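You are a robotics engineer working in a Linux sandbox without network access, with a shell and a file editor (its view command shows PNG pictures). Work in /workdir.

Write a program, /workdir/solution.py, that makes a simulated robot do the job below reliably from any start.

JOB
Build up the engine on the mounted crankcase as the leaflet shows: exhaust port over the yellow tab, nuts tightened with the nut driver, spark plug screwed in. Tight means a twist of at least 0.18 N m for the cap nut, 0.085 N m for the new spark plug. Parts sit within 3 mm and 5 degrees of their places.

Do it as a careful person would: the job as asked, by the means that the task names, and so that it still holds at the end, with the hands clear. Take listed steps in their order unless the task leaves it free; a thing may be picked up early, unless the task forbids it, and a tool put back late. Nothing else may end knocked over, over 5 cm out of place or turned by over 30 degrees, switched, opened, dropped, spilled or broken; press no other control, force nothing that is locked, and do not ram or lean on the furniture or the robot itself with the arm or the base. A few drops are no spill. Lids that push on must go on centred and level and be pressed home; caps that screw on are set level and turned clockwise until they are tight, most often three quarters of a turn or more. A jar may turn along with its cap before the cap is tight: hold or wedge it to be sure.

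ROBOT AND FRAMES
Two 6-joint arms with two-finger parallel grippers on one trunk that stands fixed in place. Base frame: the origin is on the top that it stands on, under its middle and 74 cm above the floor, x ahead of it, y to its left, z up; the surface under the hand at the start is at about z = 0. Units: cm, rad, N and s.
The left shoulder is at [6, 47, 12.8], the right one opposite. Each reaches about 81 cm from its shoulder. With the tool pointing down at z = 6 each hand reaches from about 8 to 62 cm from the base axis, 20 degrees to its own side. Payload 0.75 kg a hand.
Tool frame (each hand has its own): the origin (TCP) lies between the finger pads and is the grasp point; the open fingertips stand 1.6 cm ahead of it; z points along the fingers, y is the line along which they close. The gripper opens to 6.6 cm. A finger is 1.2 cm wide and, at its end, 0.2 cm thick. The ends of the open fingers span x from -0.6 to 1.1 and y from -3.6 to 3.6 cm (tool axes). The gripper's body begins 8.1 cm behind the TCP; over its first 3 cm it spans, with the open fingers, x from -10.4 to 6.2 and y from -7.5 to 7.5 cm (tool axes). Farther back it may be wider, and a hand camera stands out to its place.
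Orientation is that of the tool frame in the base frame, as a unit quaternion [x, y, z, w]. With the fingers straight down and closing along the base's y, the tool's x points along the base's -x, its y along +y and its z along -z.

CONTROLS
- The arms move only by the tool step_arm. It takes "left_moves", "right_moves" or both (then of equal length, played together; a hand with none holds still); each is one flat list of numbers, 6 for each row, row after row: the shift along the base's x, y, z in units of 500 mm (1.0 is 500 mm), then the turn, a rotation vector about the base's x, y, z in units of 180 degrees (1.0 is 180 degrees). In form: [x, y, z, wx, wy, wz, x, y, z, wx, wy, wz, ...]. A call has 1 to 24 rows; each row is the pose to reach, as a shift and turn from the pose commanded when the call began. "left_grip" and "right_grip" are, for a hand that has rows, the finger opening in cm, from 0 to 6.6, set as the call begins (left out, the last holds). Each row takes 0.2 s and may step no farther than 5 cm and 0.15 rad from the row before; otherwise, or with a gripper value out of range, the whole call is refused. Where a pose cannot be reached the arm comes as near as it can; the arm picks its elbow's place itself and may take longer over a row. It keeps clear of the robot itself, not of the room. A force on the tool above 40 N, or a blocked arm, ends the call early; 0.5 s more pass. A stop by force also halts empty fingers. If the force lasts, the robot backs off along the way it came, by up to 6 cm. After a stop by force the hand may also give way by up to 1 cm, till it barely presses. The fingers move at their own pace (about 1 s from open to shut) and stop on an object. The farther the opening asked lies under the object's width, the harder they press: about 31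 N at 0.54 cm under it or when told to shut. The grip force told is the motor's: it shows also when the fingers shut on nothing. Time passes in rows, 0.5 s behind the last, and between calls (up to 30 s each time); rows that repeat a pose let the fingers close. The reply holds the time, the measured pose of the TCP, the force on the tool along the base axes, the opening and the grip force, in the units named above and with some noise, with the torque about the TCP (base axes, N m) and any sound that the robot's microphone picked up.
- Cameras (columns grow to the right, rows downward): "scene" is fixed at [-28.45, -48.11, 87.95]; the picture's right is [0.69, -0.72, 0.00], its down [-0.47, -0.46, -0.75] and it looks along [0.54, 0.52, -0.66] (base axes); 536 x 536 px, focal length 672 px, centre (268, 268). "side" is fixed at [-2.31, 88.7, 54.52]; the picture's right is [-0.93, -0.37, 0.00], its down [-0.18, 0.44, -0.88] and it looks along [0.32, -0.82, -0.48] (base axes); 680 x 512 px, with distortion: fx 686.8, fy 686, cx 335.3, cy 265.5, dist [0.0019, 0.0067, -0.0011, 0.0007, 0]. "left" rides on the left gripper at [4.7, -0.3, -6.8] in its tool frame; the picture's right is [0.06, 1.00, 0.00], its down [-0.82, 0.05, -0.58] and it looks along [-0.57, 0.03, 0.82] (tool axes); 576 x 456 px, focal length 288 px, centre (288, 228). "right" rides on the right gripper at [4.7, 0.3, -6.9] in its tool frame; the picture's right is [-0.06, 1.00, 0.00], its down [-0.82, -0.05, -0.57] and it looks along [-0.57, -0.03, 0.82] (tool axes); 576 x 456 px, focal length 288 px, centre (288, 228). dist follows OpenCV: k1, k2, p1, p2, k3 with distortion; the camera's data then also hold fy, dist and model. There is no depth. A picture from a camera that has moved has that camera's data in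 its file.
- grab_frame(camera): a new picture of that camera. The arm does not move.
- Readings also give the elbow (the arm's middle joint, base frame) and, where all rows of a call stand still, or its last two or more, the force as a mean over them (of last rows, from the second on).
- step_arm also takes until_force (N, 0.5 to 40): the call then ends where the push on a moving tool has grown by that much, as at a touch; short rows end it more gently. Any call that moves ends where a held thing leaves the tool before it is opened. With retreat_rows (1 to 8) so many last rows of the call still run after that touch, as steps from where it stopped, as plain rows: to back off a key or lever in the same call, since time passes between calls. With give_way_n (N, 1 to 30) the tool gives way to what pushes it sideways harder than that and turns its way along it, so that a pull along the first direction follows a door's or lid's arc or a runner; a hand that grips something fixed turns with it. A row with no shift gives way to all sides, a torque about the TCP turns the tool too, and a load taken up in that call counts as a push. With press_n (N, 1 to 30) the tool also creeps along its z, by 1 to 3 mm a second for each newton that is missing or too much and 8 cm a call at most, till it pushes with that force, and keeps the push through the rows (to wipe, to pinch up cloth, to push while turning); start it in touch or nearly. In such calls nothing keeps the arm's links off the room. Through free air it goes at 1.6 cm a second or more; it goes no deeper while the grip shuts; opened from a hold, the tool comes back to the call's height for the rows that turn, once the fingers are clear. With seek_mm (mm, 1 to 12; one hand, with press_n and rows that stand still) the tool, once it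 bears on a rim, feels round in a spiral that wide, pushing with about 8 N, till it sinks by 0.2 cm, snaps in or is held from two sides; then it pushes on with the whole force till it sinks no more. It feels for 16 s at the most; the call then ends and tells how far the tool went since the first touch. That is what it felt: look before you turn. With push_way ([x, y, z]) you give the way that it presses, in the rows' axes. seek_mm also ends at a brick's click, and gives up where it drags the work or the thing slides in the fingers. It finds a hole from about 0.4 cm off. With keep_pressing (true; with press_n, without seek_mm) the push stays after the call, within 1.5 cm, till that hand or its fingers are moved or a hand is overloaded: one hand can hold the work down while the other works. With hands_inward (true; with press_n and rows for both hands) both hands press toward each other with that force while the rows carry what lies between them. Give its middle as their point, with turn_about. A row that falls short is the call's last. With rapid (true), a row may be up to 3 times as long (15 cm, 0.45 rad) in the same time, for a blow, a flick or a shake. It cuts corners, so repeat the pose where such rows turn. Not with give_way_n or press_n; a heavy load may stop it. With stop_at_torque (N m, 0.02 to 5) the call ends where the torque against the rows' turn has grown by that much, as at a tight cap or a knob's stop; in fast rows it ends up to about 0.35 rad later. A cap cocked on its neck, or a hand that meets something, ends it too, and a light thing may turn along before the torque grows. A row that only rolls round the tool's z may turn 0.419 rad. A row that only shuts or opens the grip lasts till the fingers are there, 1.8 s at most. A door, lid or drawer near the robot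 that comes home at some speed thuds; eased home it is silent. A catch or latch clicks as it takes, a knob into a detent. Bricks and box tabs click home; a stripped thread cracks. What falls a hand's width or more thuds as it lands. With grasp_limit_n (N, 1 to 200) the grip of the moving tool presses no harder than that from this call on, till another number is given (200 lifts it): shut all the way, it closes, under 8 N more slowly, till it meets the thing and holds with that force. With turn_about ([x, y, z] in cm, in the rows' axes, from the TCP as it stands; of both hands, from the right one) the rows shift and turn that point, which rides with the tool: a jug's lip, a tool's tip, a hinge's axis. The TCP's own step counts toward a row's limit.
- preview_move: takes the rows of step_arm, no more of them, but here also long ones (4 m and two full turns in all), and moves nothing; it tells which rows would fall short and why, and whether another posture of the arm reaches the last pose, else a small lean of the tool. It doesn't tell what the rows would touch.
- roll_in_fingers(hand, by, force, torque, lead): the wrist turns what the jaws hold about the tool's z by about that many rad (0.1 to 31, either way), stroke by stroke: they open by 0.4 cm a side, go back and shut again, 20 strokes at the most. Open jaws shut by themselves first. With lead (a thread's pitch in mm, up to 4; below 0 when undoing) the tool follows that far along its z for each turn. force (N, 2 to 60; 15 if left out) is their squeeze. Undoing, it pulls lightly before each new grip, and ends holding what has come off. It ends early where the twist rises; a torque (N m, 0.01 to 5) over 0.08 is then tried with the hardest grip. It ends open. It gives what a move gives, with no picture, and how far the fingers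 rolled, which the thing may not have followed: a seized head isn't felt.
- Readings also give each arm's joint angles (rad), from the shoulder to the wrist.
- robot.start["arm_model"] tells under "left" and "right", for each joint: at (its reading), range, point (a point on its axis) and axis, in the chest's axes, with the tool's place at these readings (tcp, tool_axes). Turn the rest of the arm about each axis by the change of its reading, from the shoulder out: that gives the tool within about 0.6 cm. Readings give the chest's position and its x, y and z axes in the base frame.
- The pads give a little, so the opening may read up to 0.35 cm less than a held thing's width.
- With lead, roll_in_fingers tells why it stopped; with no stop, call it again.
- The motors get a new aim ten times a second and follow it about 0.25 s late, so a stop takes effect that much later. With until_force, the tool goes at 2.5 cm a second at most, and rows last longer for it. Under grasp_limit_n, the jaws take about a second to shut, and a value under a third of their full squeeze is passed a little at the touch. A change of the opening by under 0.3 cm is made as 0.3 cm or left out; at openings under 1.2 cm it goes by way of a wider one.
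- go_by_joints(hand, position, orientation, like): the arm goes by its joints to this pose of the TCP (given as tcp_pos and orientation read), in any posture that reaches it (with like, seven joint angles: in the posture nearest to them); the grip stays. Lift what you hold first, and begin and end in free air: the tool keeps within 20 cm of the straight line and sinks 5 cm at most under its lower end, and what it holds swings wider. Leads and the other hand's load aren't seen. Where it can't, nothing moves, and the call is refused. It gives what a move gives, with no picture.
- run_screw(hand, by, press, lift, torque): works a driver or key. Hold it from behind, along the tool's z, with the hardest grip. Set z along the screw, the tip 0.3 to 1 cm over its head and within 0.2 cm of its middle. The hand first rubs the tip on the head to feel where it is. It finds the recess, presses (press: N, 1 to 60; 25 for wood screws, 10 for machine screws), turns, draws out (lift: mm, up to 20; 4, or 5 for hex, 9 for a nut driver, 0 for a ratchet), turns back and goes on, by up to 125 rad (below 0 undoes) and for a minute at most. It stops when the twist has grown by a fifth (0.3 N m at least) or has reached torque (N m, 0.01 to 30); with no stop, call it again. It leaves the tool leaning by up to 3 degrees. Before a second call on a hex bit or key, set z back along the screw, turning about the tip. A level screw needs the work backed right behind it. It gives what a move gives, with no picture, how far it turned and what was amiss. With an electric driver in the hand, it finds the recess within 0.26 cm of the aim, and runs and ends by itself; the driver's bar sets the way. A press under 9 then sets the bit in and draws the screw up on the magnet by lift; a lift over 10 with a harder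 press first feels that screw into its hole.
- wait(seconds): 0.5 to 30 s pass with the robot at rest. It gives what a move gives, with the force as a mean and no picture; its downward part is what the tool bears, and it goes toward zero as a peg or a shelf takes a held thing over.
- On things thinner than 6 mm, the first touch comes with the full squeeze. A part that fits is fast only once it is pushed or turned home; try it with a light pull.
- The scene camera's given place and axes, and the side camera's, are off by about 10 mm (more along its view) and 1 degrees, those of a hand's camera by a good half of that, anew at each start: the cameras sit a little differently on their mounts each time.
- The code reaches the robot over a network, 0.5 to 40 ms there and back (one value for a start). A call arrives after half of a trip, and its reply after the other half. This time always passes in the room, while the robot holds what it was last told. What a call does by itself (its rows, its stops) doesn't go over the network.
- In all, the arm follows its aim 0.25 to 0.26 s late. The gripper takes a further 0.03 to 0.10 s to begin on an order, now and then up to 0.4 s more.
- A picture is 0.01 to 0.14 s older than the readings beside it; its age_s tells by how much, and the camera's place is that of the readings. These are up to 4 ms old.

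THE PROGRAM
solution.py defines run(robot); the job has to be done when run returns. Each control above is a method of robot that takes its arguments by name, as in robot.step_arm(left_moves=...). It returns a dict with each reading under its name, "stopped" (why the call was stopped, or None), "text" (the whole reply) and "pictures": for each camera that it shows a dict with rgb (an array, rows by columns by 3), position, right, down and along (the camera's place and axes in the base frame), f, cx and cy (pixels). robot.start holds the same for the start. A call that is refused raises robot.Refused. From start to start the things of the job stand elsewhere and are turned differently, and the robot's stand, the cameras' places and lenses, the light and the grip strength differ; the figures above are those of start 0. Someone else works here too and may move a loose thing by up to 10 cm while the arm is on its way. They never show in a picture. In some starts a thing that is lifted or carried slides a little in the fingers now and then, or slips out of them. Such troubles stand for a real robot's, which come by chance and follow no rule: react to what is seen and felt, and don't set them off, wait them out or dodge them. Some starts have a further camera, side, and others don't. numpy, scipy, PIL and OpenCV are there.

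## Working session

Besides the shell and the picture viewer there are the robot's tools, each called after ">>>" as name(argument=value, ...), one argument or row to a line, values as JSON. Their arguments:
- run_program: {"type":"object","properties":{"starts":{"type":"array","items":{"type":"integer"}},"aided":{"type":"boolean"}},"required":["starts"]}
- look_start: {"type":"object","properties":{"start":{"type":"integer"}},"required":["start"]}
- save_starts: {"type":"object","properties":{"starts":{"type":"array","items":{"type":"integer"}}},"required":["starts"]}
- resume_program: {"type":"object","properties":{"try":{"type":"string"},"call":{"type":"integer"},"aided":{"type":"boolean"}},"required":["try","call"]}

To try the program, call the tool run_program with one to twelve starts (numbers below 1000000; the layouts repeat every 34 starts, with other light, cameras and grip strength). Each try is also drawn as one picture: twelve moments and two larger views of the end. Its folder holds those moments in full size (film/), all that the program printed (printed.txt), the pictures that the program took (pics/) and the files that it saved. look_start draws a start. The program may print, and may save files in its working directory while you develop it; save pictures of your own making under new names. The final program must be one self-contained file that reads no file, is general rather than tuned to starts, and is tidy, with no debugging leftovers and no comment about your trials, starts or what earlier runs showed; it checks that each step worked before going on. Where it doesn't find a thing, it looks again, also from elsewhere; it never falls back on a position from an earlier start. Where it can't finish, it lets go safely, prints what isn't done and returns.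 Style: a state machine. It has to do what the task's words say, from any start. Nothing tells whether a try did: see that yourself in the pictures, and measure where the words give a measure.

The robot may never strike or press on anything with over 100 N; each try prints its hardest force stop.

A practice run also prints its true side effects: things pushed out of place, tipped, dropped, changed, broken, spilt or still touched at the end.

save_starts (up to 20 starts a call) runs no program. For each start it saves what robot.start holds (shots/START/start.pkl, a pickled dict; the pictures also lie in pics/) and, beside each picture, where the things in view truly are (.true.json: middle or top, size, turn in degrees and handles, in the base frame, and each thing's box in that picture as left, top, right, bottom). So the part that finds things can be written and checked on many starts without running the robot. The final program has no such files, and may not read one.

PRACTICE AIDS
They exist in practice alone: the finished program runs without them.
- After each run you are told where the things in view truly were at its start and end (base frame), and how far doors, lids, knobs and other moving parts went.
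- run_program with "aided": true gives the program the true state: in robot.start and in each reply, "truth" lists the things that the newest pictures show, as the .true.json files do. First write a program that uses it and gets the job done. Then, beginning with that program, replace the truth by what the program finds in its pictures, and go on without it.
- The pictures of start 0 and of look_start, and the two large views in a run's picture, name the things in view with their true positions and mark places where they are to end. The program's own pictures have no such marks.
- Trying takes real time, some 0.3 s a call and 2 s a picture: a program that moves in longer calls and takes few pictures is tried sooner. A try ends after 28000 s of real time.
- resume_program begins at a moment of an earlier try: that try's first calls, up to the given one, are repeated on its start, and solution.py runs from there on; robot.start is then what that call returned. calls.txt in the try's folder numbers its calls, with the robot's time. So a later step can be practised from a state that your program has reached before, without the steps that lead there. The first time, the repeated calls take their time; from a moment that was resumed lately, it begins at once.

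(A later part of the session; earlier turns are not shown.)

```bash
cd /workdir; cat src/g_find.py src/h_plan.py src/i_scene.py src/j_plan.py
```

```text
# ----------------------------------------------------------------------------- finding things

TABLE = vec(-8, -62), vec(72, 56)


class Chart:
    """A part of the table from above, as the views show it at a height."""

    def __init__(self, views, low, high, cell):
        self.views, self.low, self.cell, self.known = views, np.array(low, float), cell, {}
        self.size = tuple(int(n) for n in (high - self.low) / cell)

    def around(self, point, radius):
        return Chart(self.views, point[:2] - radius, point[:2] + radius, self.cell)

    def place(self, column, row):
        return self.low + self.cell * vec(column, row)

    def warp(self, view, image, z):
        plane = np.array([[self.cell, 0, self.low[0]], [0, self.cell, self.low[1]], [0, 0, z]]) - np.outer(view.camera.p, Z)
        return cv2.warpPerspective(image, LENS @ view.camera.R.T @ plane, self.size, flags=cv2.WARP_INVERSE_MAP | cv2.INTER_LINEAR)

    def edges(self, z):
        """The edges on which the views agree, each as the cosine and sine of twice its normal's angle."""
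        if z not in self.known:
            total, weights = np.zeros((2, *self.size[::-1]), np.float32), 0.25
            for view in self.views:
                weight = self.warp(view, view.weight(), z)
                if weight.any():
                    image = self.warp(view, np.sqrt(view.rgb, dtype=np.float32), z)
                    gx, gy = cv2.Sobel(image, -1, 1, 0), cv2.Sobel(image, -1, 0, 1)
                    xx, yy, xy = (cv2.transform(a * b, np.ones((1, 3))) for a, b in ((gx, gx), (gy, gy), (gx, gy)))
                    total += np.array([xx - yy, 2 * xy]) * (weight / (xx + yy + 30))
                    weights = weights + weight
            self.known[z] = total / weights
        return self.known[z]

    def search(self, shape, rest, period, count=6):
        """The poses that best explain the edges, for a shape that rests as given but is shifted and turned."""
        points, tangents = shape.outline(rest.local(300 * Z))
        level = abs(tangents @ rest.R[2]) < 0.35
        points, tangents = rest(points[level]), tangents[level] @ rest.R.T
        radius = norm(points[:, :2]).max()
        coarse = max(1, int(radius ** 0.7 / 11 / self.cell + 0.5))
        cell, half = self.cell * coarse, int(radius / self.cell / coarse) + 2
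        levels = np.round(points[:, 2] / cell / 3) * cell * 3
        layers = [(levels == z, [cv2.blur(layer, (coarse + 1 | 1,) * 2)[::coarse, ::coarse] for layer in self.edges(round(z, 2))])
                  for z in np.unique(levels) if (levels == z).mean() > 0.04]
        yaws = np.linspace(0, period, int(period * radius / cell / 1.8) + 2)[:-1]
        best, best_yaw = -1, 0
        for yaw in yaws:
            spots = np.round((points @ turn(yaw * Z).T)[:, 1::-1] / cell).astype(int) + half
            angles, score = 2 * (np.arctan2(tangents[:, 1], tangents[:, 0]) + yaw), 0
            for chosen, layer in layers:
                for image, part in zip(layer, (-np.cos(angles), -np.sin(angles))):
                    kernel = np.zeros((2 * half + 1,) * 2, np.float32)
                    np.add.at(kernel, tuple(spots[chosen].T), part[chosen] / len(points))
                    score = score + cv2.filter2D(image, -1, kernel, borderType=cv2.BORDER_CONSTANT)
            best, best_yaw = np.maximum(best, score), np.where(score > best, yaw, best_yaw)
        return [(best[row, column], upright(np.r_[self.place(column * coarse, row * coarse), 0], best_yaw[row, column]) @ rest)
                for row, column in peaks(best, 0.4 * radius / cell, count)]


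def smooth(image, sigma):
    return cv2.GaussianBlur(image, (0, 0), sigma)


def peaks(score, apart, count):
    """Rows and columns of the highest local maxima."""
    rows, columns = np.nonzero((score == ndimage.maximum_filter(score, 2 * int(apart) + 3)) & (score > 0))
    order = np.argsort(-score[rows, columns])[:count]
    return list(zip(rows[order], columns[order]))


# ----------------------------------------------------------------------------- keeping clear

HAND_BODY = np.concatenate([box_points((-2.6, -7.5, -10.2), (2.6, 7.5, -8.1)), box_points((3, -1.2, -9), (6.3, 1.2, -6.9)),
                            box_points((-10.4, -2.5, -14), (-3.5, 2.5, -10.3), 2.6),
                            box_points((-3.5, -3.3, -22), (3.5, 3.3, -10), 4)])
FINGER_SECTIONS = [(0, 0.85, 0.11), (0.5, 0.95, 0.35), (1.1, 1.06, 0.62), (2, 1.24, 1.05), (3, 1.45, 1.5),
                   (4.2, 2.0, 2.1), (5.6, 2.6, 3.0), (7.5, 1.8, 3.0)]
JOINT_LEVERS = vec(50, 50, 38, 20, 20, 12)
ROBOT_BOXES = [(Pose(), (-5, -5, 0), (5, 5, 4.8)), (Pose(), (-4, -3.6, 0), (3.6, 3.6, 11)),
               (Pose((0, 0, 8), turn(-0.38 * Y)), (-2.4, -2.2, 0), (2.4, 2.2, 70))] \
    + [box for y in (-47, 47) for box in ((Pose((6, y, 0)), (-10.5, -10.5, 0), (10.5, 10.5, 1.5)),
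                                          (Pose((6, y, 0)), (-6.5, -6.5, 0), (6.5, 6.5, 16)))]


def finger_points(width):
    return np.array([(x, side * (width / 2 + y), TIP_Z - back) for back, top, thick in FINGER_SECTIONS
                     for x in np.linspace(-0.16 - 0.36 * min(back, 6), top, 3) for y in (0.1 * back, thick) for side in (-1, 1)])


class Room:
    """The obstacles at one moment, as boxes."""

    def __init__(self, boxes):
        self.R = np.array([pose.R for pose, _, _ in boxes])
        self.centre = np.array([pose(np.add(low, high) / 2) for pose, low, high in boxes])
        self.half = np.array([np.subtract(high, low) / 2 for _, low, high in boxes])

    def distance(self, points):
        """From each point to the nearest box; below zero inside."""
        beyond = abs((points - self.centre[:, None]) @ self.R) - self.half[:, None]
        return (norm(np.maximum(beyond, 0)) + np.minimum(beyond.max(-1), 0)).min(0)

    def gaps(self, arm, tool, width):
        """How clear the fingers are, and how clear the hand's body and the forearm."""
        elbow, wrist, _ = arm.links(arm.joints_for(tool))
        body = tool(HAND_BODY)
        return (self.distance(tool(finger_points(width))).min(),
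                min(self.distance(body).min(), body[:, 2].min(), self.distance(np.linspace(wrist, elbow, 8)[:6]).min() - 4))

    def clearance(self, arm, tool, width, load=None):
        points = tool(finger_points(width) if load is None else np.r_[finger_points(width), load])
        return min(self.gaps(arm, tool, width)[1], self.distance(points).min(), points[:, 2].min())


def strain(arm, tool):
    """Zero in an easy posture, growing toward the joints' limits, and infinite beyond them."""
    q = arm.joints_for(tool)
    room = np.minimum(q - JOINT_LOW, JOINT_HIGH - q)
    return np.inf if room.min() < 0 else float((np.maximum(1 - room / 0.35, 0) ** 2).sum())


def over(arm, tool, height):
    """The pose above that of an empty hand, pitched as far as the arm needs to get there."""
    poses = (tool.raised(height) @ pivot(pitch * DEG) for pitch in (0, -8, 8, -16, 16, -24, 24, -34, 34, -45, 45))
    return next((pose for pose in poses if height == 0 or arm.reaches(pose, 0.07)), tool.raised(height))


def arm_boxes(arm):
    """An arm as an obstacle for the other one."""
    elbow, wrist, _ = arm.links(arm.q)
    boxes = [(arm.tool, (-3, -7.5, -10.5), (6.5, 7.5, -6.5)), (arm.tool, (-10.5, -3.5, -23), (3.5, 3.5, -10)),
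             (arm.tool, (-2.5, -5.5, -7), (2.5, 5.5, TIP_Z))]
    for start, end in ((arm.shoulder, elbow), (elbow, wrist)):
        boxes.append((Pose(start, axes_along(end - start)), (-4.5, -4.5, -4), (4.5, 4.5, norm(end - start) + 3)))
    return boxes


def route(arm, room, goal, width, load=None, margin=2.5):
    """Joint angles to pass through on a clear way to the goal: a lazily checked road map with random stops."""
    ends, chance = [arm.tool, goal], np.random.default_rng(0)
    tight = [min(margin, 0.8 * room.clearance(arm, end, width, load) - 0.05) for end in ends]

    def clear(q):
        tool = arm.tool_at(q)
        need = min([margin] + [gap + 0.2 * norm(end.to(tool) * (1, 1, 1, 8, 8, 8)) for gap, end in zip(tight, ends)])
        return room.clearance(arm, tool, width, load) >= need

    def passable(a, b):
        count = 2 + int(abs(b - a) @ JOINT_LEVERS / 2.5)
        return all(clear(a + (b - a) * k / count) for k in chance.permutation(np.arange(1, count)))

    nodes, known = [arm.q, arm.joints_for(goal)], {}
    fresh = [arm.joints_for(end.moved(far * way)) for end in ends for way in (Z, -end.R[:, 2]) for far in (3, 6, 10, 15, 21)]
    for _ in range(6):
        nodes += [q for q in fresh if np.all(q > JOINT_LOW) and np.all(q < JOINT_HIGH) and clear(q)]
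        lengths = norm((np.array(nodes)[:, None] - nodes) * JOINT_LEVERS) + 6
        for _ in range(150):
            for pair, good in known.items():
                if not good:
                    lengths[pair] = lengths[pair[::-1]] = 0
            before = csgraph.dijkstra(lengths, indices=1, return_predecessors=True)[1]
            if before[0] < 0:
                break
            way = [0]
            while way[-1] != 1:
                way.append(before[way[-1]])
            for pair in zip(way, way[1:]):
                if pair not in known:
                    known[pair] = passable(nodes[pair[0]], nodes[pair[1]])
                if not known[pair]:
                    break
            else:
                return [nodes[k] for k in way[1:]]
        fresh = [nodes[0] + chance.uniform(-0.2, 1.2, 6) * (nodes[1] - nodes[0])
                 + chance.normal((0, -0.25, -0.1, 0, 0, 0), (0.2, 0.25, 0.3, 0.3, 0.3, 0.3)) for _ in range(25)]
    raise Trouble("the %s arm has no clear way" % arm.side)


# ----------------------------------------------------------------------------- where everything is


class Scene:
    """The things on the table, and how to find them in views."""

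    def __init__(self):
        self.crankcase, self.leaflet = make_crankcase(), make_leaflet()
        self.rest, self.board = make_board("gasket rest", 8.5, 4, 0.6), make_board("peg board", 8.5, 5, 1.6)
        self.stand = make_board("driver stand", 3.6, 3.6, STAND_TOP)
        self.gaskets = [make_gasket("base gasket", 2.14, GREEN), make_gasket("head gasket", 2.04, BROWN)]
        self.barrel, self.head, self.plug, self.driver = make_barrel(), make_head(), make_plug(), make_driver()
        self.nuts = [make_nut(k + 1) for k in range(4)]
        self.supports = [self.crankcase, self.board, self.rest, self.stand]
        self.things = [*self.supports, self.leaflet, *self.gaskets, self.barrel, self.head, self.driver, self.plug, *self.nuts]
        self.dismissed = []

    def bulk(self, *ignored):
        return ROBOT_BOXES + [item for thing in self.things if thing not in ignored for item in thing.bulk()]

    def level(self, thing, point):
        """How high the thing's underside is if its middle is at a point."""
        for support in self.supports:
            if support.pose is not None and thing not in self.supports:
                _, low, high = support.boxes[0]
                if np.all(abs(support.pose.local(np.r_[point[:2], 0])[:2]) < high[:2]):
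                    held = {(self.rest, gasket): REST_TOP for gasket in self.gaskets} | {(self.stand, self.driver): STAND_FLOOR}
                    return held.get((support, thing), high[2])
        return 0.0

    def tint(self, thing, pose, views):
        """How well the colours in the views bear out a pose."""
        total = 0.0
        for point, colour in thing.tints:
            seen = [view.colours(pose([point]))[0] @ colour for view in views if view.shows(view.project(pose(point)))
                    and (thing is not self.barrel or not thing.shape.hides(np.array([point]), pose.local(view.camera.p))[0])]
            total += np.median(seen) if seen else np.nan
        return float(np.clip(np.nan_to_num(total), -1, 1))

    def locate(self, thing, chart, count=3):
        """The best fit of a thing anywhere on a chart."""
        grid = [chart.place(column, row) for column in range(0, chart.size[0], 10) for row in range(0, chart.size[1], 10)]
        reach = max(2 * chart.cell, thing.radius / 25) * FOCAL / min(view.camera.p[2] for view in chart.views)
        best = (-np.inf, None)
        for rest, level in itertools.product(thing.rests, {self.level(thing, point) for point in grid}):
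            rest = (Pose(-rest(thing.centre) * (1, 1, 0)) @ rest).raised(level)
            period = 2 * np.pi / (thing.turns if abs(rest.R[2, 2]) > 0.9 else 1)
            for _, guess in chart.search(thing.shape, rest, period, count):
                if abs(self.level(thing, guess(thing.centre)) - level) > 0.1:
                    continue
                fit = fit_outline(chart.views, thing.shape, guess, vec(0.3, 0.3, 0.05, 0.003, 0.003, 0.05), (reach + 1, reach / 2 + 2, 2))
                for k in range(round(2 * np.pi / period)):
                    pose = fit.pose @ upright((0, 0, 0), k * period)
                    score = fit.share * fit.count / (fit.count + 30) + 0.4 * self.tint(thing, pose, chart.views)
                    best = max(best, (score, Fit(pose, fit.share, fit.count)), key=lambda item: item[0])
        trace("located", thing.name, best[0], best[1] and best[1].share)
        return best[1]

    def oddness(self, view, ignored):
        """How much each pixel stands out from the bare top that it should show, and where that can be told."""
        labels = np.ones((ROWS, COLUMNS), np.uint8)
        for k, support in enumerate(self.supports):
            for pose, low, high in support.bulk()[:1]:
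                view.paint(labels, pose(box_points(low, high, 6)), 0)
                view.paint(labels, pose(square(*high)), k + 2)
        tops = [support.boxes[0][1] for support in self.supports]
        for pose, low, high in self.bulk(*ignored):
            if not any(low is top for top in tops):
                view.paint(labels, pose(box_points(low, high, 6)), 0)
        image = np.log(view.rgb + np.float32(12))
        odd, usable = np.zeros((2, ROWS, COLUMNS), np.float32)
        for label in np.unique(labels[labels > 0]):
            region = cv2.erode((labels == label) * view.free, np.ones((5, 5))).astype(np.float32)
            plain = region * (table_mask(view.rgb) if label == 1 else 1)
            fair = plain
            for _ in range(3):
                difference = image - smooth(image * plain[..., None], 14) / (smooth(plain, 14)[..., None] + 1e-4)
                light = difference.mean(-1)
                here = np.minimum(np.hypot(norm(difference - light[..., None]) / 0.16, np.maximum(light, 0) / 0.5), 1)
                plain = fair * (1.05 - here)
            odd, usable = odd + region * here, usable + region
        return odd, usable * view.weight()

    def leads(self, chart, sought, size):
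        """Places on the chart where something small lies that is not accounted for, the likeliest first."""
        maps = [self.oddness(view, sought) for view in chart.views]
        found = []
        for level in (0.0, PLATE_TOP, self.board.boxes[0].high[2]):
            odd = sum(chart.warp(view, value * weight, level + 1.15) for view, (value, weight) in zip(chart.views, maps))
            seen = sum(chart.warp(view, weight, level + 1.15) for view, (_, weight) in zip(chart.views, maps))
            middle, around = (smooth(odd, sigma / chart.cell) / (smooth(seen, sigma / chart.cell) + 0.15) for sigma in (size, 2.5))
            score = middle - around
            found += [(score[row, column], np.r_[chart.place(column, row), level]) for row, column in peaks(score, 0.7 / chart.cell, 40)
                      if self.level(sought[0], chart.place(column, row)) == level]
        places = []
        for score, place in sorted(found, key=lambda item: -item[0]):
            if score > 0.2 and all(norm((place - other)[:2]) > 1.2 for other in places + self.dismissed):
                places.append(place)
                trace("lead", score, place)
        return places

    def candidates(self, thing, chart):
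        """Poses on a chart at which a lost thing may be, the likeliest first."""
        if thing.small:
            centred = Pose(-thing.centre) if thing is self.plug else Pose()
            return [upright(place) @ centred for place in self.leads(chart, [thing], 0.7 if thing is self.plug else 0.28)[:5]]
        fit = self.locate(thing, chart)
        return [fit.pose] if fit else []

    def find_all(self, views):
        """Finds the things on the table. The small ones are placed only roughly."""
        chart = Chart(views, *TABLE, 0.14)
        for thing in [*self.supports, self.leaflet, *self.gaskets, self.barrel, self.head, self.driver]:
            home = self.rest if thing in self.gaskets else self.stand if thing is self.driver else None
            fit = self.locate(thing, chart.around(home.pose.p, home.radius + 2) if home else chart)
            if fit is None or fit.share < 0.3:
                raise Trouble("the %s is not to be seen" % thing.name)
            thing.pose = fit.pose
        if self.leaflet.pose.local(0 * Z)[1] > 0:
            self.leaflet.pose = self.leaflet.pose @ upright(0 * Z, np.pi)
        fits = [self.locate(self.plug, chart.around(place, 5)) for place in self.leads(chart, [self.plug], 0.7)[:2]]
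        self.plug.pose = max(filter(None, fits), key=lambda fit: fit.share, default=Fit(None, 0, 0)).pose
        for nut, place in zip(self.nuts, self.leads(chart, self.nuts, 0.28)):
            nut.pose = upright(place)

    def rim(self, thing):
        """The height of the studs, the nut or the stand that a thing is on or in."""
        for base, radius, rim in ((self.crankcase, 3.6, STUD_TOP + NUT * (thing is self.driver)), (self.stand, 1, STAND_TOP)):
            if norm(base.pose.local(thing.pose.p)[:2]) < radius:
                return rim
        return 0.0

    def lift_for(self, thing):
        """How far a thing has to be lifted straight up to be free."""
        return max(HOVER, self.rim(thing) + 1.2 - thing.pose.p[2])

    def rise_over(self, thing, tool):
        """How far a hand at a thing has to rise for its fingertips to be level with the top of it and its place."""
        return max(thing.pose(thing.points)[:, 2].max(), self.rim(thing)) - tool(finger_points(0))[:, 2].min()


def hollow_end(pose, views):
    """Above zero if a cap nut's hole is where its pose has it, below if it is at the other end, None if no end shows."""
    signs = []
    for z, outward in ((0.02, -1), (NUT - 0.2, 1)):
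        darkness = [np.median(view.colours(pose(ring(0.55, z, 12))).mean(1)) - np.median(view.colours(pose(ring(0.17, z, 12))).mean(1))
                    for view in views if outward * unit(view.camera.p - pose(z * Z)) @ pose.R[:, 2] > 0.35]
        if darkness:
            signs.append(outward * (0.34 - max(darkness)))
    trace("hollow", signs)
    return sum(signs) if signs else None


# ----------------------------------------------------------------------------- choosing a hand and a grasp

Plan = collections.namedtuple("Plan", "cost arm grasp seat")
HOVER = 2.0


class Place:
    """Where a thing is to go: poses on a base, which it enters from above over a depth, some with a twist."""

    def __init__(self, base, poses, depth=0.0, twist=0.0):
        self.base, self.poses, self.depth, self.twist = base, poses, depth, twist

    def seats(self):
        return [(self.base.pose if self.base else Pose()) @ pose for pose in self.poses]


def seats_round(point, count):
    return [upright(point, k * 2 * np.pi / count) for k in range(count)]


class Planner:
    """Weighs the ways to take a thing and to put it down among the other things."""

    def __init__(self, scene, arms, thing):
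        self.arms, self.thing, self.known = arms, thing, {}
        self.things, self.room = Room(scene.bulk(thing)), Room(scene.bulk(thing) + [box(200, 200, -9, 0)])

    def effort(self, arm, poses, width, touch=0.0):
        """How awkward some poses of the hand are; infinite if it can't take one of them."""
        cost = np.mean([strain(arm, pose) for pose in poses])
        if cost < np.inf:
            fingers, body = np.min([self.room.gaps(arm, pose, width) for pose in poses], 0)
            if fingers > 0.02 - touch and body > 0.5:
                return cost + max(0, 1 - fingers / 0.35) + 2 * max(0, 1 - body / 2.5)
        return np.inf

    def taking(self, arm, grasp, pose, lift):
        tool = pose @ grasp.tool
        if tool.R[2, 2] > -0.45 or not arm.reaches(tool) or not arm.reaches(tool.raised(lift)):
            return np.inf
        rise = pose(self.thing.points)[:, 2].max() - tool(TIP)[2]
        poses = [over(arm, tool, height) for height in (0, 1, rise / 2 + 1, rise + HOVER)]
        return grasp.cost + 3 * (1 + tool.R[2, 2]) + self.effort(arm, poses, self.thing.opening(grasp))

    def putting(self, arm, grasp, place, seat):
        """The cost of setting the thing on a seat with a grasp."""
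        tool = seat @ grasp.tool
        key = (arm.side, *np.round(np.r_[tool.p, tool.R.ravel()], 2))
            poses = [tool.raised(place.depth + HOVER), tool.raised(place.depth), tool]
            poses += [about(seat.p, -share * place.twist) @ tool for share in (0.5, 1) if place.twist]
            blind = max(0, -tool.R[2, 0] - 0.2)
            self.known[key] = np.inf if tool.R[2, 2] > -0.1 or not all(arm.reaches(pose) for pose in poses) else \
                2 * (1 + tool.R[2, 2]) + 2 * blind + self.effort(arm, poses, self.thing.opening(grasp), touch=0.15)

    def best_seat(self, arm, grasp, place):
        return min(((self.putting(arm, grasp, place, seat), seat) for seat in place.seats()), key=lambda item: item[0])

    def transfer(self, pose, place, lift, good=0.0):
        """The best plan for one hand to take the thing from a pose to a place, or None."""
        options = [(grasp.cost + 3 * (1 + (pose.R @ grasp.tool.R)[2, 2]), grasp) for grasp in self.thing.grasps()]
        best = Plan(np.inf, None, None, None)
        for (least, grasp), arm in itertools.product(sorted(options, key=lambda item: item[0]), self.arms):
            if max(least, good) < best.cost and any((seat.R @ grasp.tool.R)[2, 2] < -0.1 for seat in place.seats()):
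                cost = self.taking(arm, grasp, pose, lift)
                if cost < best.cost:
                    more, seat = self.best_seat(arm, grasp, place)
                    best = min(best, Plan(cost + more, arm, grasp, seat), key=lambda plan: plan.cost)
        return best if best.arm else None

    def free_places(self, near):
        """Clear places on the table, in each way that the thing can rest."""
        spots = np.array([(x, y, 0.0) for x in range(12, 48, 3) for y in range(-36, 37, 3)])
        spots = spots[(self.things.distance(spots) > self.thing.radius + 4.5) & (norm(spots - near * (1, 1, 0)) > 3)]
        for spot in sorted(spots, key=lambda spot: norm(spot - near) + abs(spot[1]) / 2)[:21:10]:
            for rest in self.thing.rests:
                centred = Pose(-rest(self.thing.centre) * (1, 1, 0)) @ rest
                yield Place(None, [seat @ centred for seat in seats_round(spot, 8)])

    def relay(self, pose, place, lift):
        """A plan that takes the thing to a spot on the table, if possible one from which it can go on to the place."""
        first = None
        for stop in self.free_places(pose.p):
            plan = self.transfer(pose, stop, lift)
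            first = first or plan
            if plan and place:
                onward = [(plan.cost, seat) for seat in stop.poses for plan in [self.transfer(seat, place, HOVER, 3.0)] if plan]
                for _, seat in sorted(onward, key=lambda item: item[0]):
                    plan = self.transfer(pose, Place(None, [seat]), lift)
                    if plan:
                        return plan
        return first

    def strokes(self, pose):
        """The hand and the grasp that turn the thing farthest where it stands: (arm, first tool pose, angle, grasp)."""
        height, depths, widths = self.thing.grip[:3]
        best = (-np.inf,)
        for arm, pitch in itertools.product(self.arms, (0, -15, -30, -45, -60)):
            grasp = Grasp(hand_at(height * Z, 0, pitch * DEG) @ Pose(depths[0] * Z), widths[0], 0)
            run, last = [], None
            for yaw in np.arange(720, 0, -10) * DEG:
                tool = upright(pose.p, yaw) @ grasp.tool
                q = arm.joints_for(tool)
                if not arm.reaches(tool, 0.07) or self.effort(arm, [tool], self.thing.opening(grasp)) == np.inf:
                    run = []
                    continue
                run, last = (run if run and abs(q - last).max() < 0.6 else []) + [tool], q
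                merit = (len(run) - 1) * 10 + pitch
                if merit > best[0]:
                    best = (merit, arm, run[0], (len(run) - 1) * 10 * DEG, grasp)
        return best[1:]
```

```bash
cd /workdir; cat src/k_cell.py src/l_hands.py
```

```text
# ----------------------------------------------------------------------------- moving about and looking

# Poses of the left hand that together show its half of the table: x, y, z, yaw, pitch and lean.
SURVEY = [(37, 44, 30, 90, -5, 0), (29, 17, 30, 80, 25, 0), (17, 22, 30, 40, 25, 0), (28, 33, 30, -30, -5, -15),
          (30, 36, 30, -90, 25, 15), (16, 13, 30, 160, -5, 0), (38, 16, 30, 180, 25, 15), (35, 25, 30, 180, 25, 0)]
ANY_PITCH, ANY_TURN = (15, 0, 28, -12, -25), (0, 20, -20, 45, -45, 90, -90, 135, -135, 180)


class Hold:
    """A thing in a hand: its pose in the tool's frame, and the tool's axes that were level and upright when it was taken."""

    def __init__(self, arm, thing):
        self.arm, self.thing, self.width = arm, thing, arm.width
        self.pose = arm.tool.inv() @ thing.pose
        self.pose.p[1] -= self.pose(thing.centre)[1]
        up = unit(arm.tool.R[2] * (1, 0, 1))
        self.axes = np.c_[np.cross(Y, up), Y, up]

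    @property
    def grasp(self):
        return Grasp(self.pose.inv(), self.width, 0)

    @property
    def where(self):
        return self.arm.tool @ self.pose


class Lookout:
    """Moves the hands among the things, and finds the things with the hands' cameras."""

    def __init__(self, robot):
        self.arms = [Arm(robot, "left"), Arm(robot, "right")]
        self.scene, self.hold = Scene(), None
        self.views, self.finger_views = [], []
        self.engine_error = {}

    def other(self, arm):
        return self.arms[arm.side == "left"]

    def park(self, arm):
        goal = Pose((30, -50 * arm.sign, 32), pointing_down(0))
        if norm(arm.tool.p - goal.p) > 5:
            self.travel(arm, goal)

    def travel(self, arm, goal, grip=None):
        """Takes a hand, with what it holds, to a pose on a clear way."""
        if goal.p[1] * arm.sign > -32:
            self.park(self.other(arm))
        carried = [self.hold.thing] if self.hold else []
        load = self.hold.pose(self.hold.thing.points) if self.hold and self.hold.arm is arm else None
        room = Room(self.scene.bulk(*carried) + arm_boxes(self.other(arm)))
        for q in route(arm, room, goal, max(arm.width, grip or 0), load):
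            arm.swing(arm.tool_at(q), grip)

    def sweep(self, shift=0.0):
        """Views of the whole table from high above, by one hand after the other."""
        views = []
        for arm in self.arms:
            self.park(arm)
        for arm in self.arms:
            mirror = -arm.sign
            for k, (x, y, z, yaw, pitch, lean) in enumerate(SURVEY):
                tilt = pointing_down(mirror * (yaw + 4 * shift) * DEG, pitch * DEG, mirror * lean * DEG)
                arm.swing(Pose((x, mirror * (y + shift), z), tilt), OPEN)
                views.append(arm.look())
                if k == 0 and len(self.finger_views) < 2:
                    arm.set_grip(2.0)
                    self.finger_views.append(arm.look())
                    arm.set_grip(OPEN)
            arm.swing(Pose((30, 50 * mirror, 32), pointing_down(0)))
        return views

    def viewpoint(self, arm, point, yaw, distance, pitches=ANY_PITCH, turns=ANY_TURN):
        """A clear pose from which the arm's camera sees the point, with the hand as near to the yaw as may be."""
        room = Room(self.scene.bulk())
        for farther, aside, pitch in itertools.product((0, 4, 9), turns, pitches):
            R, eye = pointing_down(yaw + aside * DEG, pitch * DEG), arm.camera_on_tool()
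            tool = Pose(point - R @ eye((distance + farther) * unit(vec(0, -0.3, 1))), R)
            sight = np.linspace(point, tool(eye.p), 24)
            inside = room.distance(sight) < 0
            if strain(arm, tool) < 0.5 and room.clearance(arm, tool, OPEN) > 1.5 and not inside[np.argmin(inside):].any():
                return tool
        return None

    def look_at(self, point, distance, asides=(0,), yaw=None, **options):
        """Views of a point by the nearer hand, turned aside from a yaw or from the way that it reaches out."""
        for arm in sorted(self.arms, key=lambda arm: norm(arm.shoulder - point)):
            ahead, views = np.arctan2(*(point - arm.shoulder)[1::-1]) if yaw is None else yaw, []
            for aside in asides:
                tool = self.viewpoint(arm, point, ahead + aside * DEG, distance, **options)
                if tool is not None:
                    self.travel(arm, tool, OPEN)
                    views.append(arm.look())
            if views:
                return views
        return []

    def survey(self):
        """Calibrates the arms and finds the things."""
        for arm in self.arms:
            arm.anchor()
        self.views += self.sweep(len(self.views) / 8)
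        calibrate(self.arms, self.views, self.finger_views)
        self.scene.find_all(self.views)

    def measure_crankcase(self):
        """Takes close views of the studs from all round, and notes how each arm is off there."""
        crankcase, close = self.scene.crankcase, []
        point = crankcase.pose((0, 0, 14.5))
        for arm in self.arms:
            outward = np.arctan2(*(point - arm.shoulder)[1::-1])
            for aside, pitches in ((0, (-10, -25)), (60, (10, -10, -25)), (120, (25, 35)), (-60, (-10, -25)), (-120, (25, 35))):
                tool = self.viewpoint(arm, point, outward + aside * DEG, 15, pitches, np.sign(aside) * vec(0, -15, -30))
                if tool is not None:
                    self.travel(arm, tool, OPEN)
                    close.append(arm.look())
        calibrate(self.arms, self.views + close, self.finger_views)
        fit = fit_outline(close, crankcase.shape, crankcase.pose, vec(1, 1, 0.1, 0.002, 0.002, 0.1), (10, 8, 6, 4, 3, 2))
        trace("crank", fit.pose.p, fit.pose.yaw / DEG, fit.share, len(close))
        if fit.share < 0.35:
            raise Trouble("the studs are not to be seen")
        crankcase.pose = fit.pose
        for arm in self.arms:
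            own = [view for view in close if view.arm is arm] or close
            seen = fit_outline(own, crankcase.shape, fit.pose, vec(0.2, 0.2, 0.2, 0.003, 0.003, 0.02), (3, 2, 2)).pose
            self.engine_error[arm.side] = seen @ fit.pose.inv()
            trace("crank", arm.side, fit.pose.to(seen)[:3])

    def confirm(self, thing, views, shift=0.3, rise=0.05, tilt=0.01):
        """Refits a thing near its known pose. Returns whether the views show it there."""
        guesses = [thing.pose] + [thing.pose.moved(0.7 * shift * way) for way in (X, Y, -X, -Y)]
        reaches = (5, 3, 2) if thing.small else (10, 7, 4, 2.5, 2)
        fit = max((fit_outline(views, thing.shape, guess, vec(shift, shift, rise, tilt, tilt, 0.1), reaches) for guess in guesses),
                  key=lambda fit: fit.share * fit.count)
        tint = self.scene.tint(thing, fit.pose, views)
        trace("confirm", thing.name, fit.share, fit.count, "tint", tint, thing.pose.to(fit.pose)[:3], thing.pose.to(fit.pose)[3:] / DEG)
        if fit.share < 0.42 or fit.count < 15 or (thing in self.scene.gaskets and tint < 0.15):
            return False
        thing.pose = fit.pose
        return True

    def inspect(self, thing):
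        """Looks closely at where a thing should be, and measures how it lies. Returns whether it is there."""
        point = thing.pose(thing.centre)
        if not thing.small:
            views = self.look_at(point, 11 + thing.radius, pitches=(-25, -15, -35) if thing is self.scene.driver else ANY_PITCH)
            return bool(views) and self.confirm(thing, views, 0.6, 0.1)
        views = self.look_at(point, 12, (0, 90))
        if not views or point[2] > DECK:
            return bool(views) and self.confirm(thing, views, 0.2, 0.3)
        fit = self.scene.locate(thing, Chart(views, point[:2] - thing.radius - 1.2, point[:2] + thing.radius + 1.2, 0.05), 2)
        if fit is None or fit.share * fit.count / (fit.count + 30) < 0.3:
            return False
        thing.pose = fit.pose
        return thing is self.scene.plug or self.tell_ends(thing, views)

    def tell_ends(self, nut, views):
        """Finds out at which end a cap nut is open."""
        axis = nut.pose.R[:, 2]
        if abs(axis[2]) < 0.7:
            for way in (axis, -axis):
                views = views + self.look_at(nut.pose(nut.centre), 12, yaw=np.arctan2(way[1], way[0]),
                                             pitches=(-20, -10, -30), turns=(0, 20, -20, 35, -35))
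        hollow = hollow_end(nut.pose, views)
        if hollow is None:
            return False
        if hollow < 0:
            nut.pose = nut.pose @ Pose(NUT * Z, turn(np.pi * Y))
        return self.confirm(nut, views, 0.15)

    def search(self, thing):
        """Looks for a thing round its last place, then all over the table."""
        for near in ([] if thing.pose is None else [thing.pose(thing.centre) * (1, 1, 0)]) + [None]:
            thing.pose = None
            if near is None:
                chart = Chart(self.sweep(3.0), *TABLE, 0.14)
            else:
                chart = Chart(self.look_at(near, 24, (0, 100, -100)), near[:2] - 15, near[:2] + 15, 0.12)
            for pose in self.scene.candidates(thing, chart) if chart.views else []:
                thing.pose = pose
                if self.inspect(thing):
                    return
                self.scene.dismissed.append(pose(thing.centre))
        thing.pose, self.scene.dismissed = None, []
        raise Trouble("the %s is nowhere to be seen" % thing.name)


# ----------------------------------------------------------------------------- handling things

STUD_END = Shape(turned((0.345, NUT_SEAT - STUD_TOP), (0.335, 0)), gap=0.08)
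SIXTH = np.pi / 3


class Hands(Lookout):
    """Takes things, puts them in their places, and screws them home."""

    def planner(self, thing):
        return Planner(self.scene, self.arms, thing)

    def hover_over(self, arm, thing, tool, opening):
        """Brings the open hand over a thing, and measures the thing from there."""
        self.travel(arm, over(arm, tool, self.scene.rise_over(thing, tool) + HOVER), opening)
        if not self.confirm(thing, [arm.look()], tilt=0.02):
            raise Trouble("the %s is not where it was" % thing.name)

    def reach_round(self, arm, thing, tool):
        """Lowers the open fingers round a thing."""
        rise = self.scene.rise_over(thing, tool)
        heights = [rise + 0.5, rise / 2] if rise > 1.4 else [rise + 0.5]
        arm.descend([over(arm, tool, height) for height in heights], TIP, thing.grip.slack / 6)
        arm.lower(tool, TIP, within=0.08)
        arm.settle(tool, TIP, 0.12)

    def withdraw(self, arm, thing, tool):
        """Raises the open fingers from round a thing."""
        rise = self.scene.rise_over(thing, tool)
        for height in (rise / 2, rise + HOVER):
            if arm.glide(over(arm, tool, height), 0.8):
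                raise Trouble("the %s hand met something on its way up" % arm.side)

    def take(self, thing, arm, grasp):
        self.hover_over(arm, thing, thing.pose @ grasp.tool, thing.opening(grasp))
        tool, lift = thing.pose @ grasp.tool, self.scene.lift_for(thing)
        self.reach_round(arm, thing, tool)
        arm.set_grip(0, thing.grip.squeeze)
        trace("gripped", arm.width, grasp.width, arm.tool.to(tool)[:3])
        if not -0.4 < arm.width - grasp.width < 0.15:
            arm.set_grip(thing.opening(grasp))
            self.withdraw(arm, thing, tool)
            raise Trouble("the fingers did not close on the %s as they should" % thing.name)
        self.hold = Hold(arm, thing)
        if arm.glide(arm.tool.raised(lift), 0.7):
            raise Trouble("the %s did not come up" % thing.name)
        self.check_hold()

    def still_holds(self):
        return self.hold is not None and abs(self.hold.arm.width - self.hold.width) < 0.35

    def check_hold(self):
        """Measures how the held thing lies in the fingers. Returns the view."""
        hold, thing = self.hold, self.hold.thing
        if not self.still_holds():
            raise Trouble("the %s slipped out of the fingers" % thing.name)
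        view, pads = hold.arm.look(), hold.pose(thing.grip.height * Z)
        guesses = [hold.pose.moved(shift * hold.axes[:, 0]) for shift in (0, 0.2, -0.2)]
        guesses += [hold.pose @ upright(0 * Z, SIXTH / 2)] * thing.small
        guesses += [Pose(pads, turn(angle * DEG * Y)) @ Pose(-pads) @ hold.pose for angle in (8, -8, 16, -16, 24, -24, 32, -32, 40, -40)]
        reaches, best = (6, 4, 2.5, 2) if thing.small else (16, 12, 8, 6, 4, 2.5, 2), None
        for guess in guesses:
            fit = fit_outline([view], thing.shape, view.tool @ guess, thing.grip.play, reaches, view.tool.R @ hold.axes)
            if best is None or fit.share * fit.count > 1.15 * best.share * best.count:
                best = fit
        change = hold.pose.to(view.tool.inv() @ best.pose)
        trace("in hand", change[:3], change[3:] / DEG, best.share, best.count, hold.arm.width)
        if best.share > 0.3:
            hold.pose = view.tool.inv() @ best.pose
        return view

    def sight(self, place, seat, view):
        """Where a seat is for the hand that took the view."""
        scene = self.scene
        if place.base is None:
            return seat
        if place.base is scene.stand:
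            before = scene.stand.pose
            if not self.confirm(scene.stand, [view], 0.5):
                raise Trouble("the driver's stand is not where it was")
            return scene.stand.pose @ before.inv() @ seat
        error = self.engine_error[view.arm.side]
        if seat.p[2] > NUT_SEAT - 0.3:
            fit = fit_outline([view], scene.head.shape, error @ scene.head.pose, vec(0.15, 0.15, 0.1, 0.003, 0.003, 0.02), (6, 4, 2.5, 2))
            trace("head", (error @ scene.head.pose).to(fit.pose)[:3], (error @ scene.head.pose).to(fit.pose)[5] / DEG, fit.share, fit.count)
            if fit.share > 0.35 and fit.count > 40:
                error = fit.pose @ scene.head.pose.inv()
        seat = error @ seat
        if self.hold.thing in scene.nuts:
            end = upright(seat.p + (STUD_TOP - place.poses[0].p[2]) * Z)
            fit = fit_outline([view], STUD_END, end, vec(0.06, 0.06, 0.01, 0, 0, 0), (3, 2, 2))
            trace("stud", end.to(fit.pose)[:3], fit.share, fit.count)
            seat = seat.moved(end.to(fit.pose)[:3] * (fit.share > 0.5))
        return seat

    def put(self, place):
        """Carries the held thing to a place, sets it in and lets go."""
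        hold, arm, thing = self.hold, self.hold.arm, self.hold.thing
        cost, planned = self.planner(thing).best_seat(arm, hold.grasp, place)
        if cost == np.inf:
            raise Trouble("the %s can't be put in its place as it is held" % thing.name)
        self.travel(arm, (planned @ hold.grasp.tool).raised(place.depth + HOVER))
        for attempt in range(4):
            seat = self.sight(place, planned, self.check_hold())
            tool = seat @ hold.grasp.tool
            arm.descend([tool.raised(place.depth + height) for height in (1.0, 0.45)], hold.pose.p, 0.05 if place.depth else 0.2)
            if self.enter(place, seat, seek=attempt > 1):
                break
            if arm.glide(tool.raised(place.depth + HOVER), 0.5):
                raise Trouble("the %s did not come up again" % thing.name)
        else:
            raise Trouble("the %s does not go into its place" % thing.name)
        if not place.twist:
            self.slide_home(place, seat)
        tool, thing.pose = arm.tool, hold.where if place.twist else planned
        arm.set_grip(thing.opening(hold.grasp), 200)
        trace("released", seat.to(hold.where)[:3], tool.to(arm.tool)[:3])
        self.hold = None
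        self.withdraw(arm, thing, tool)
        return arm

    def enter(self, place, seat, seek):
        """Feels the held thing into the mouth of its place. Returns whether it is in."""
        hold, arm = self.hold, self.hold.arm
        if not place.depth:
            return True
        height = max(place.depth - 0.65, -0.3)
        tool = (seat @ hold.grasp.tool).raised(height)
        stopped = arm.glide(tool, 0.3, rest=1)
        trace("probe", seat.to(hold.where)[:3], "asked", height, arm.force)
        if seek and not stopped and hold.where.p[2] > seat.p[2] + place.depth - 0.25:
            arm.press(7, seek_mm=4)
            tool = tool.moved(arm.tool.to(tool)[:3] * (-1, -1, 0))
            trace("sought", seat.to(hold.where)[:3])
        if stopped or (place.twist and arm.twist(tool, tool(hold.pose.p), place.twist, 0.1, height + 0.3, rest=1)):
            raise Trouble("the hand was stopped at the place of the %s" % hold.thing.name)
        trace("entered", seat.to(hold.where)[:3], seat.to(hold.where)[3:] / DEG, arm.force)
        if hold.thing.small:
            return self.resists_pull()
        self.check_hold()
        return hold.where.p[2] < seat.p[2] + (0.5 if place.twist else place.depth - 0.3)

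    def resists_pull(self):
        """Tries with a light pull whether a thread has caught."""
        arm, low = self.hold.arm, self.hold.arm.tool
        arm.glide(low.raised(0.8), 0.4, rest=1)
        rise = arm.tool.p[2] - low.p[2]
        trace("pulled", rise, arm.force, arm.width)
        if rise < 0.4:
            arm.glide(low, 0.4)
        return rise < 0.4 and self.still_holds()

    def slide_home(self, place, seat):
        """Guides the held thing down to its seat, and presses where it sticks."""
        hold, arm = self.hold, self.hold.arm
        tool = seat @ hold.grasp.tool
        last = max(seat.p[2] - tool(finger_points(0))[:, 2].min(), 0) if hold.thing in self.scene.gaskets else -0.15
        for height in [*np.arange(place.depth - 1.8, last + 0.5, -1.3), last]:
            if arm.glide(tool.raised(height), 0.5):
                raise Trouble("the %s was stopped on its way home" % hold.thing.name)
            if hold.where.p[2] > seat.p[2] + height + 0.3:
                arm.glide(tool.raised(height), 0.5, insist=True, rest=1)
            if hold.where.p[2] > seat.p[2] + height + 0.45 and place.depth:
                arm.press(8, seek_mm=3)
                trace("pressed", seat.to(hold.where)[:3])
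            if hold.where.p[2] > seat.p[2] + height + 0.45:
                raise Trouble("the %s sticks on its way home" % hold.thing.name)
            arm.settle(tool.raised(height), hold.pose.p, 0.1 if hold.thing in self.scene.gaskets else 0.25, tries=2)

    def screw(self, thing, seat, torque):
        """Turns the plug, or the driver that stands on a nut, stroke by stroke till it has reached its seat and the torque."""
        arm, first, span, grasp = self.planner(thing).strokes(seat)
        opening = thing.opening(grasp)

        def hand(angle):
            return about(centre, -angle) @ Pose(centre - seat.p) @ first

        def progress(pose):
            """How far a pose is turned clockwise from the beginning of a stroke."""
            return wrap((first @ grasp.tool.inv()).yaw - pose.yaw - span / 2) + span / 2

        centre = self.engine_error[arm.side](seat.p)
        rise = self.scene.rise_over(thing, first) + HOVER
        at = min(np.linspace(0, span, 13), key=lambda angle: strain(arm, over(arm, hand(angle), rise))
                 + 3 * over(arm, hand(angle), rise).R[2, 2] + 0.1 * angle)
        self.hover_over(arm, thing, hand(at), opening)
        trace("standing", (thing.pose.p - centre), thing.pose.tilt / DEG, arm.side, span / DEG, np.arccos(-first.R[2, 2]) / DEG)
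        self.reach_round(arm, thing, hand(at))
        begin, stroke = progress(thing.pose) % SIXTH, span // SIXTH * SIXTH
        step = 0.4 if first.R[2, 2] < -0.99 else 0.22
        turned = 0.0
        while turned < 10 * 2 * np.pi:
            if arm.twist(hand(at), centre, begin - at, step, grip=opening, wait=2):
                raise Trouble("the hand was stopped on its way back")
            trace("back", hand(begin).to(arm.tool)[:3], hand(begin).to(arm.tool)[3:] / DEG)
            stopped = arm.twist(hand(begin), centre, span - begin, step, grip=0, wait=3, grasp_limit_n=12, stop_at_torque=0.6 * torque)
            at = progress(arm.tool @ grasp.tool.inv())
            turned += at - begin
            trace("stroke", turned / DEG, hand(at).to(arm.tool)[:3], hand(at).to(arm.tool)[3:] / DEG, arm.width, arm.torque, arm.force)
            if abs(arm.width - grasp.width) > 0.5:
                raise Trouble("the fingers lost the %s" % thing.name)
            if stopped:
                arm.set_grip(opening)
                arm.anchor()
                begin = at - SIXTH * (at > span - 25 * DEG and at > SIXTH)
                arm.twist(hand(at), centre, begin - at - 1e-3, 0.14)
                arm.descend([hand(begin)], TIP, 0.08)
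                arm.set_grip(0, 200)
                base = arm.torque
                for k in range(12):
                    at = begin + 2.5 * DEG * (k + 1)
                    arm.twist(hand(at - 2.5 * DEG), centre, 2.5 * DEG, rest=1)
                    trace("tighten", k, "lag", (at - progress(arm.tool @ grasp.tool.inv())) / DEG, "M", arm.torque, base, arm.width, hand(at).to(arm.tool)[:3], arm.force)
                    if arm.torque > OVER * torque:
                        break
                else:
                    begin = at % SIXTH
                    continue
                at = progress(arm.tool @ grasp.tool.inv())
                arm.glide(hand(at - 1.5 * DEG))
                arm.set_grip(opening)
                thing.pose = upright(seat.p, (arm.tool @ grasp.tool.inv()).yaw)
                self.withdraw(arm, thing, hand(at))
                return arm
            begin = span - stroke
        raise Trouble("the %s does not get tight" % thing.name)


OVER = 1.7
```

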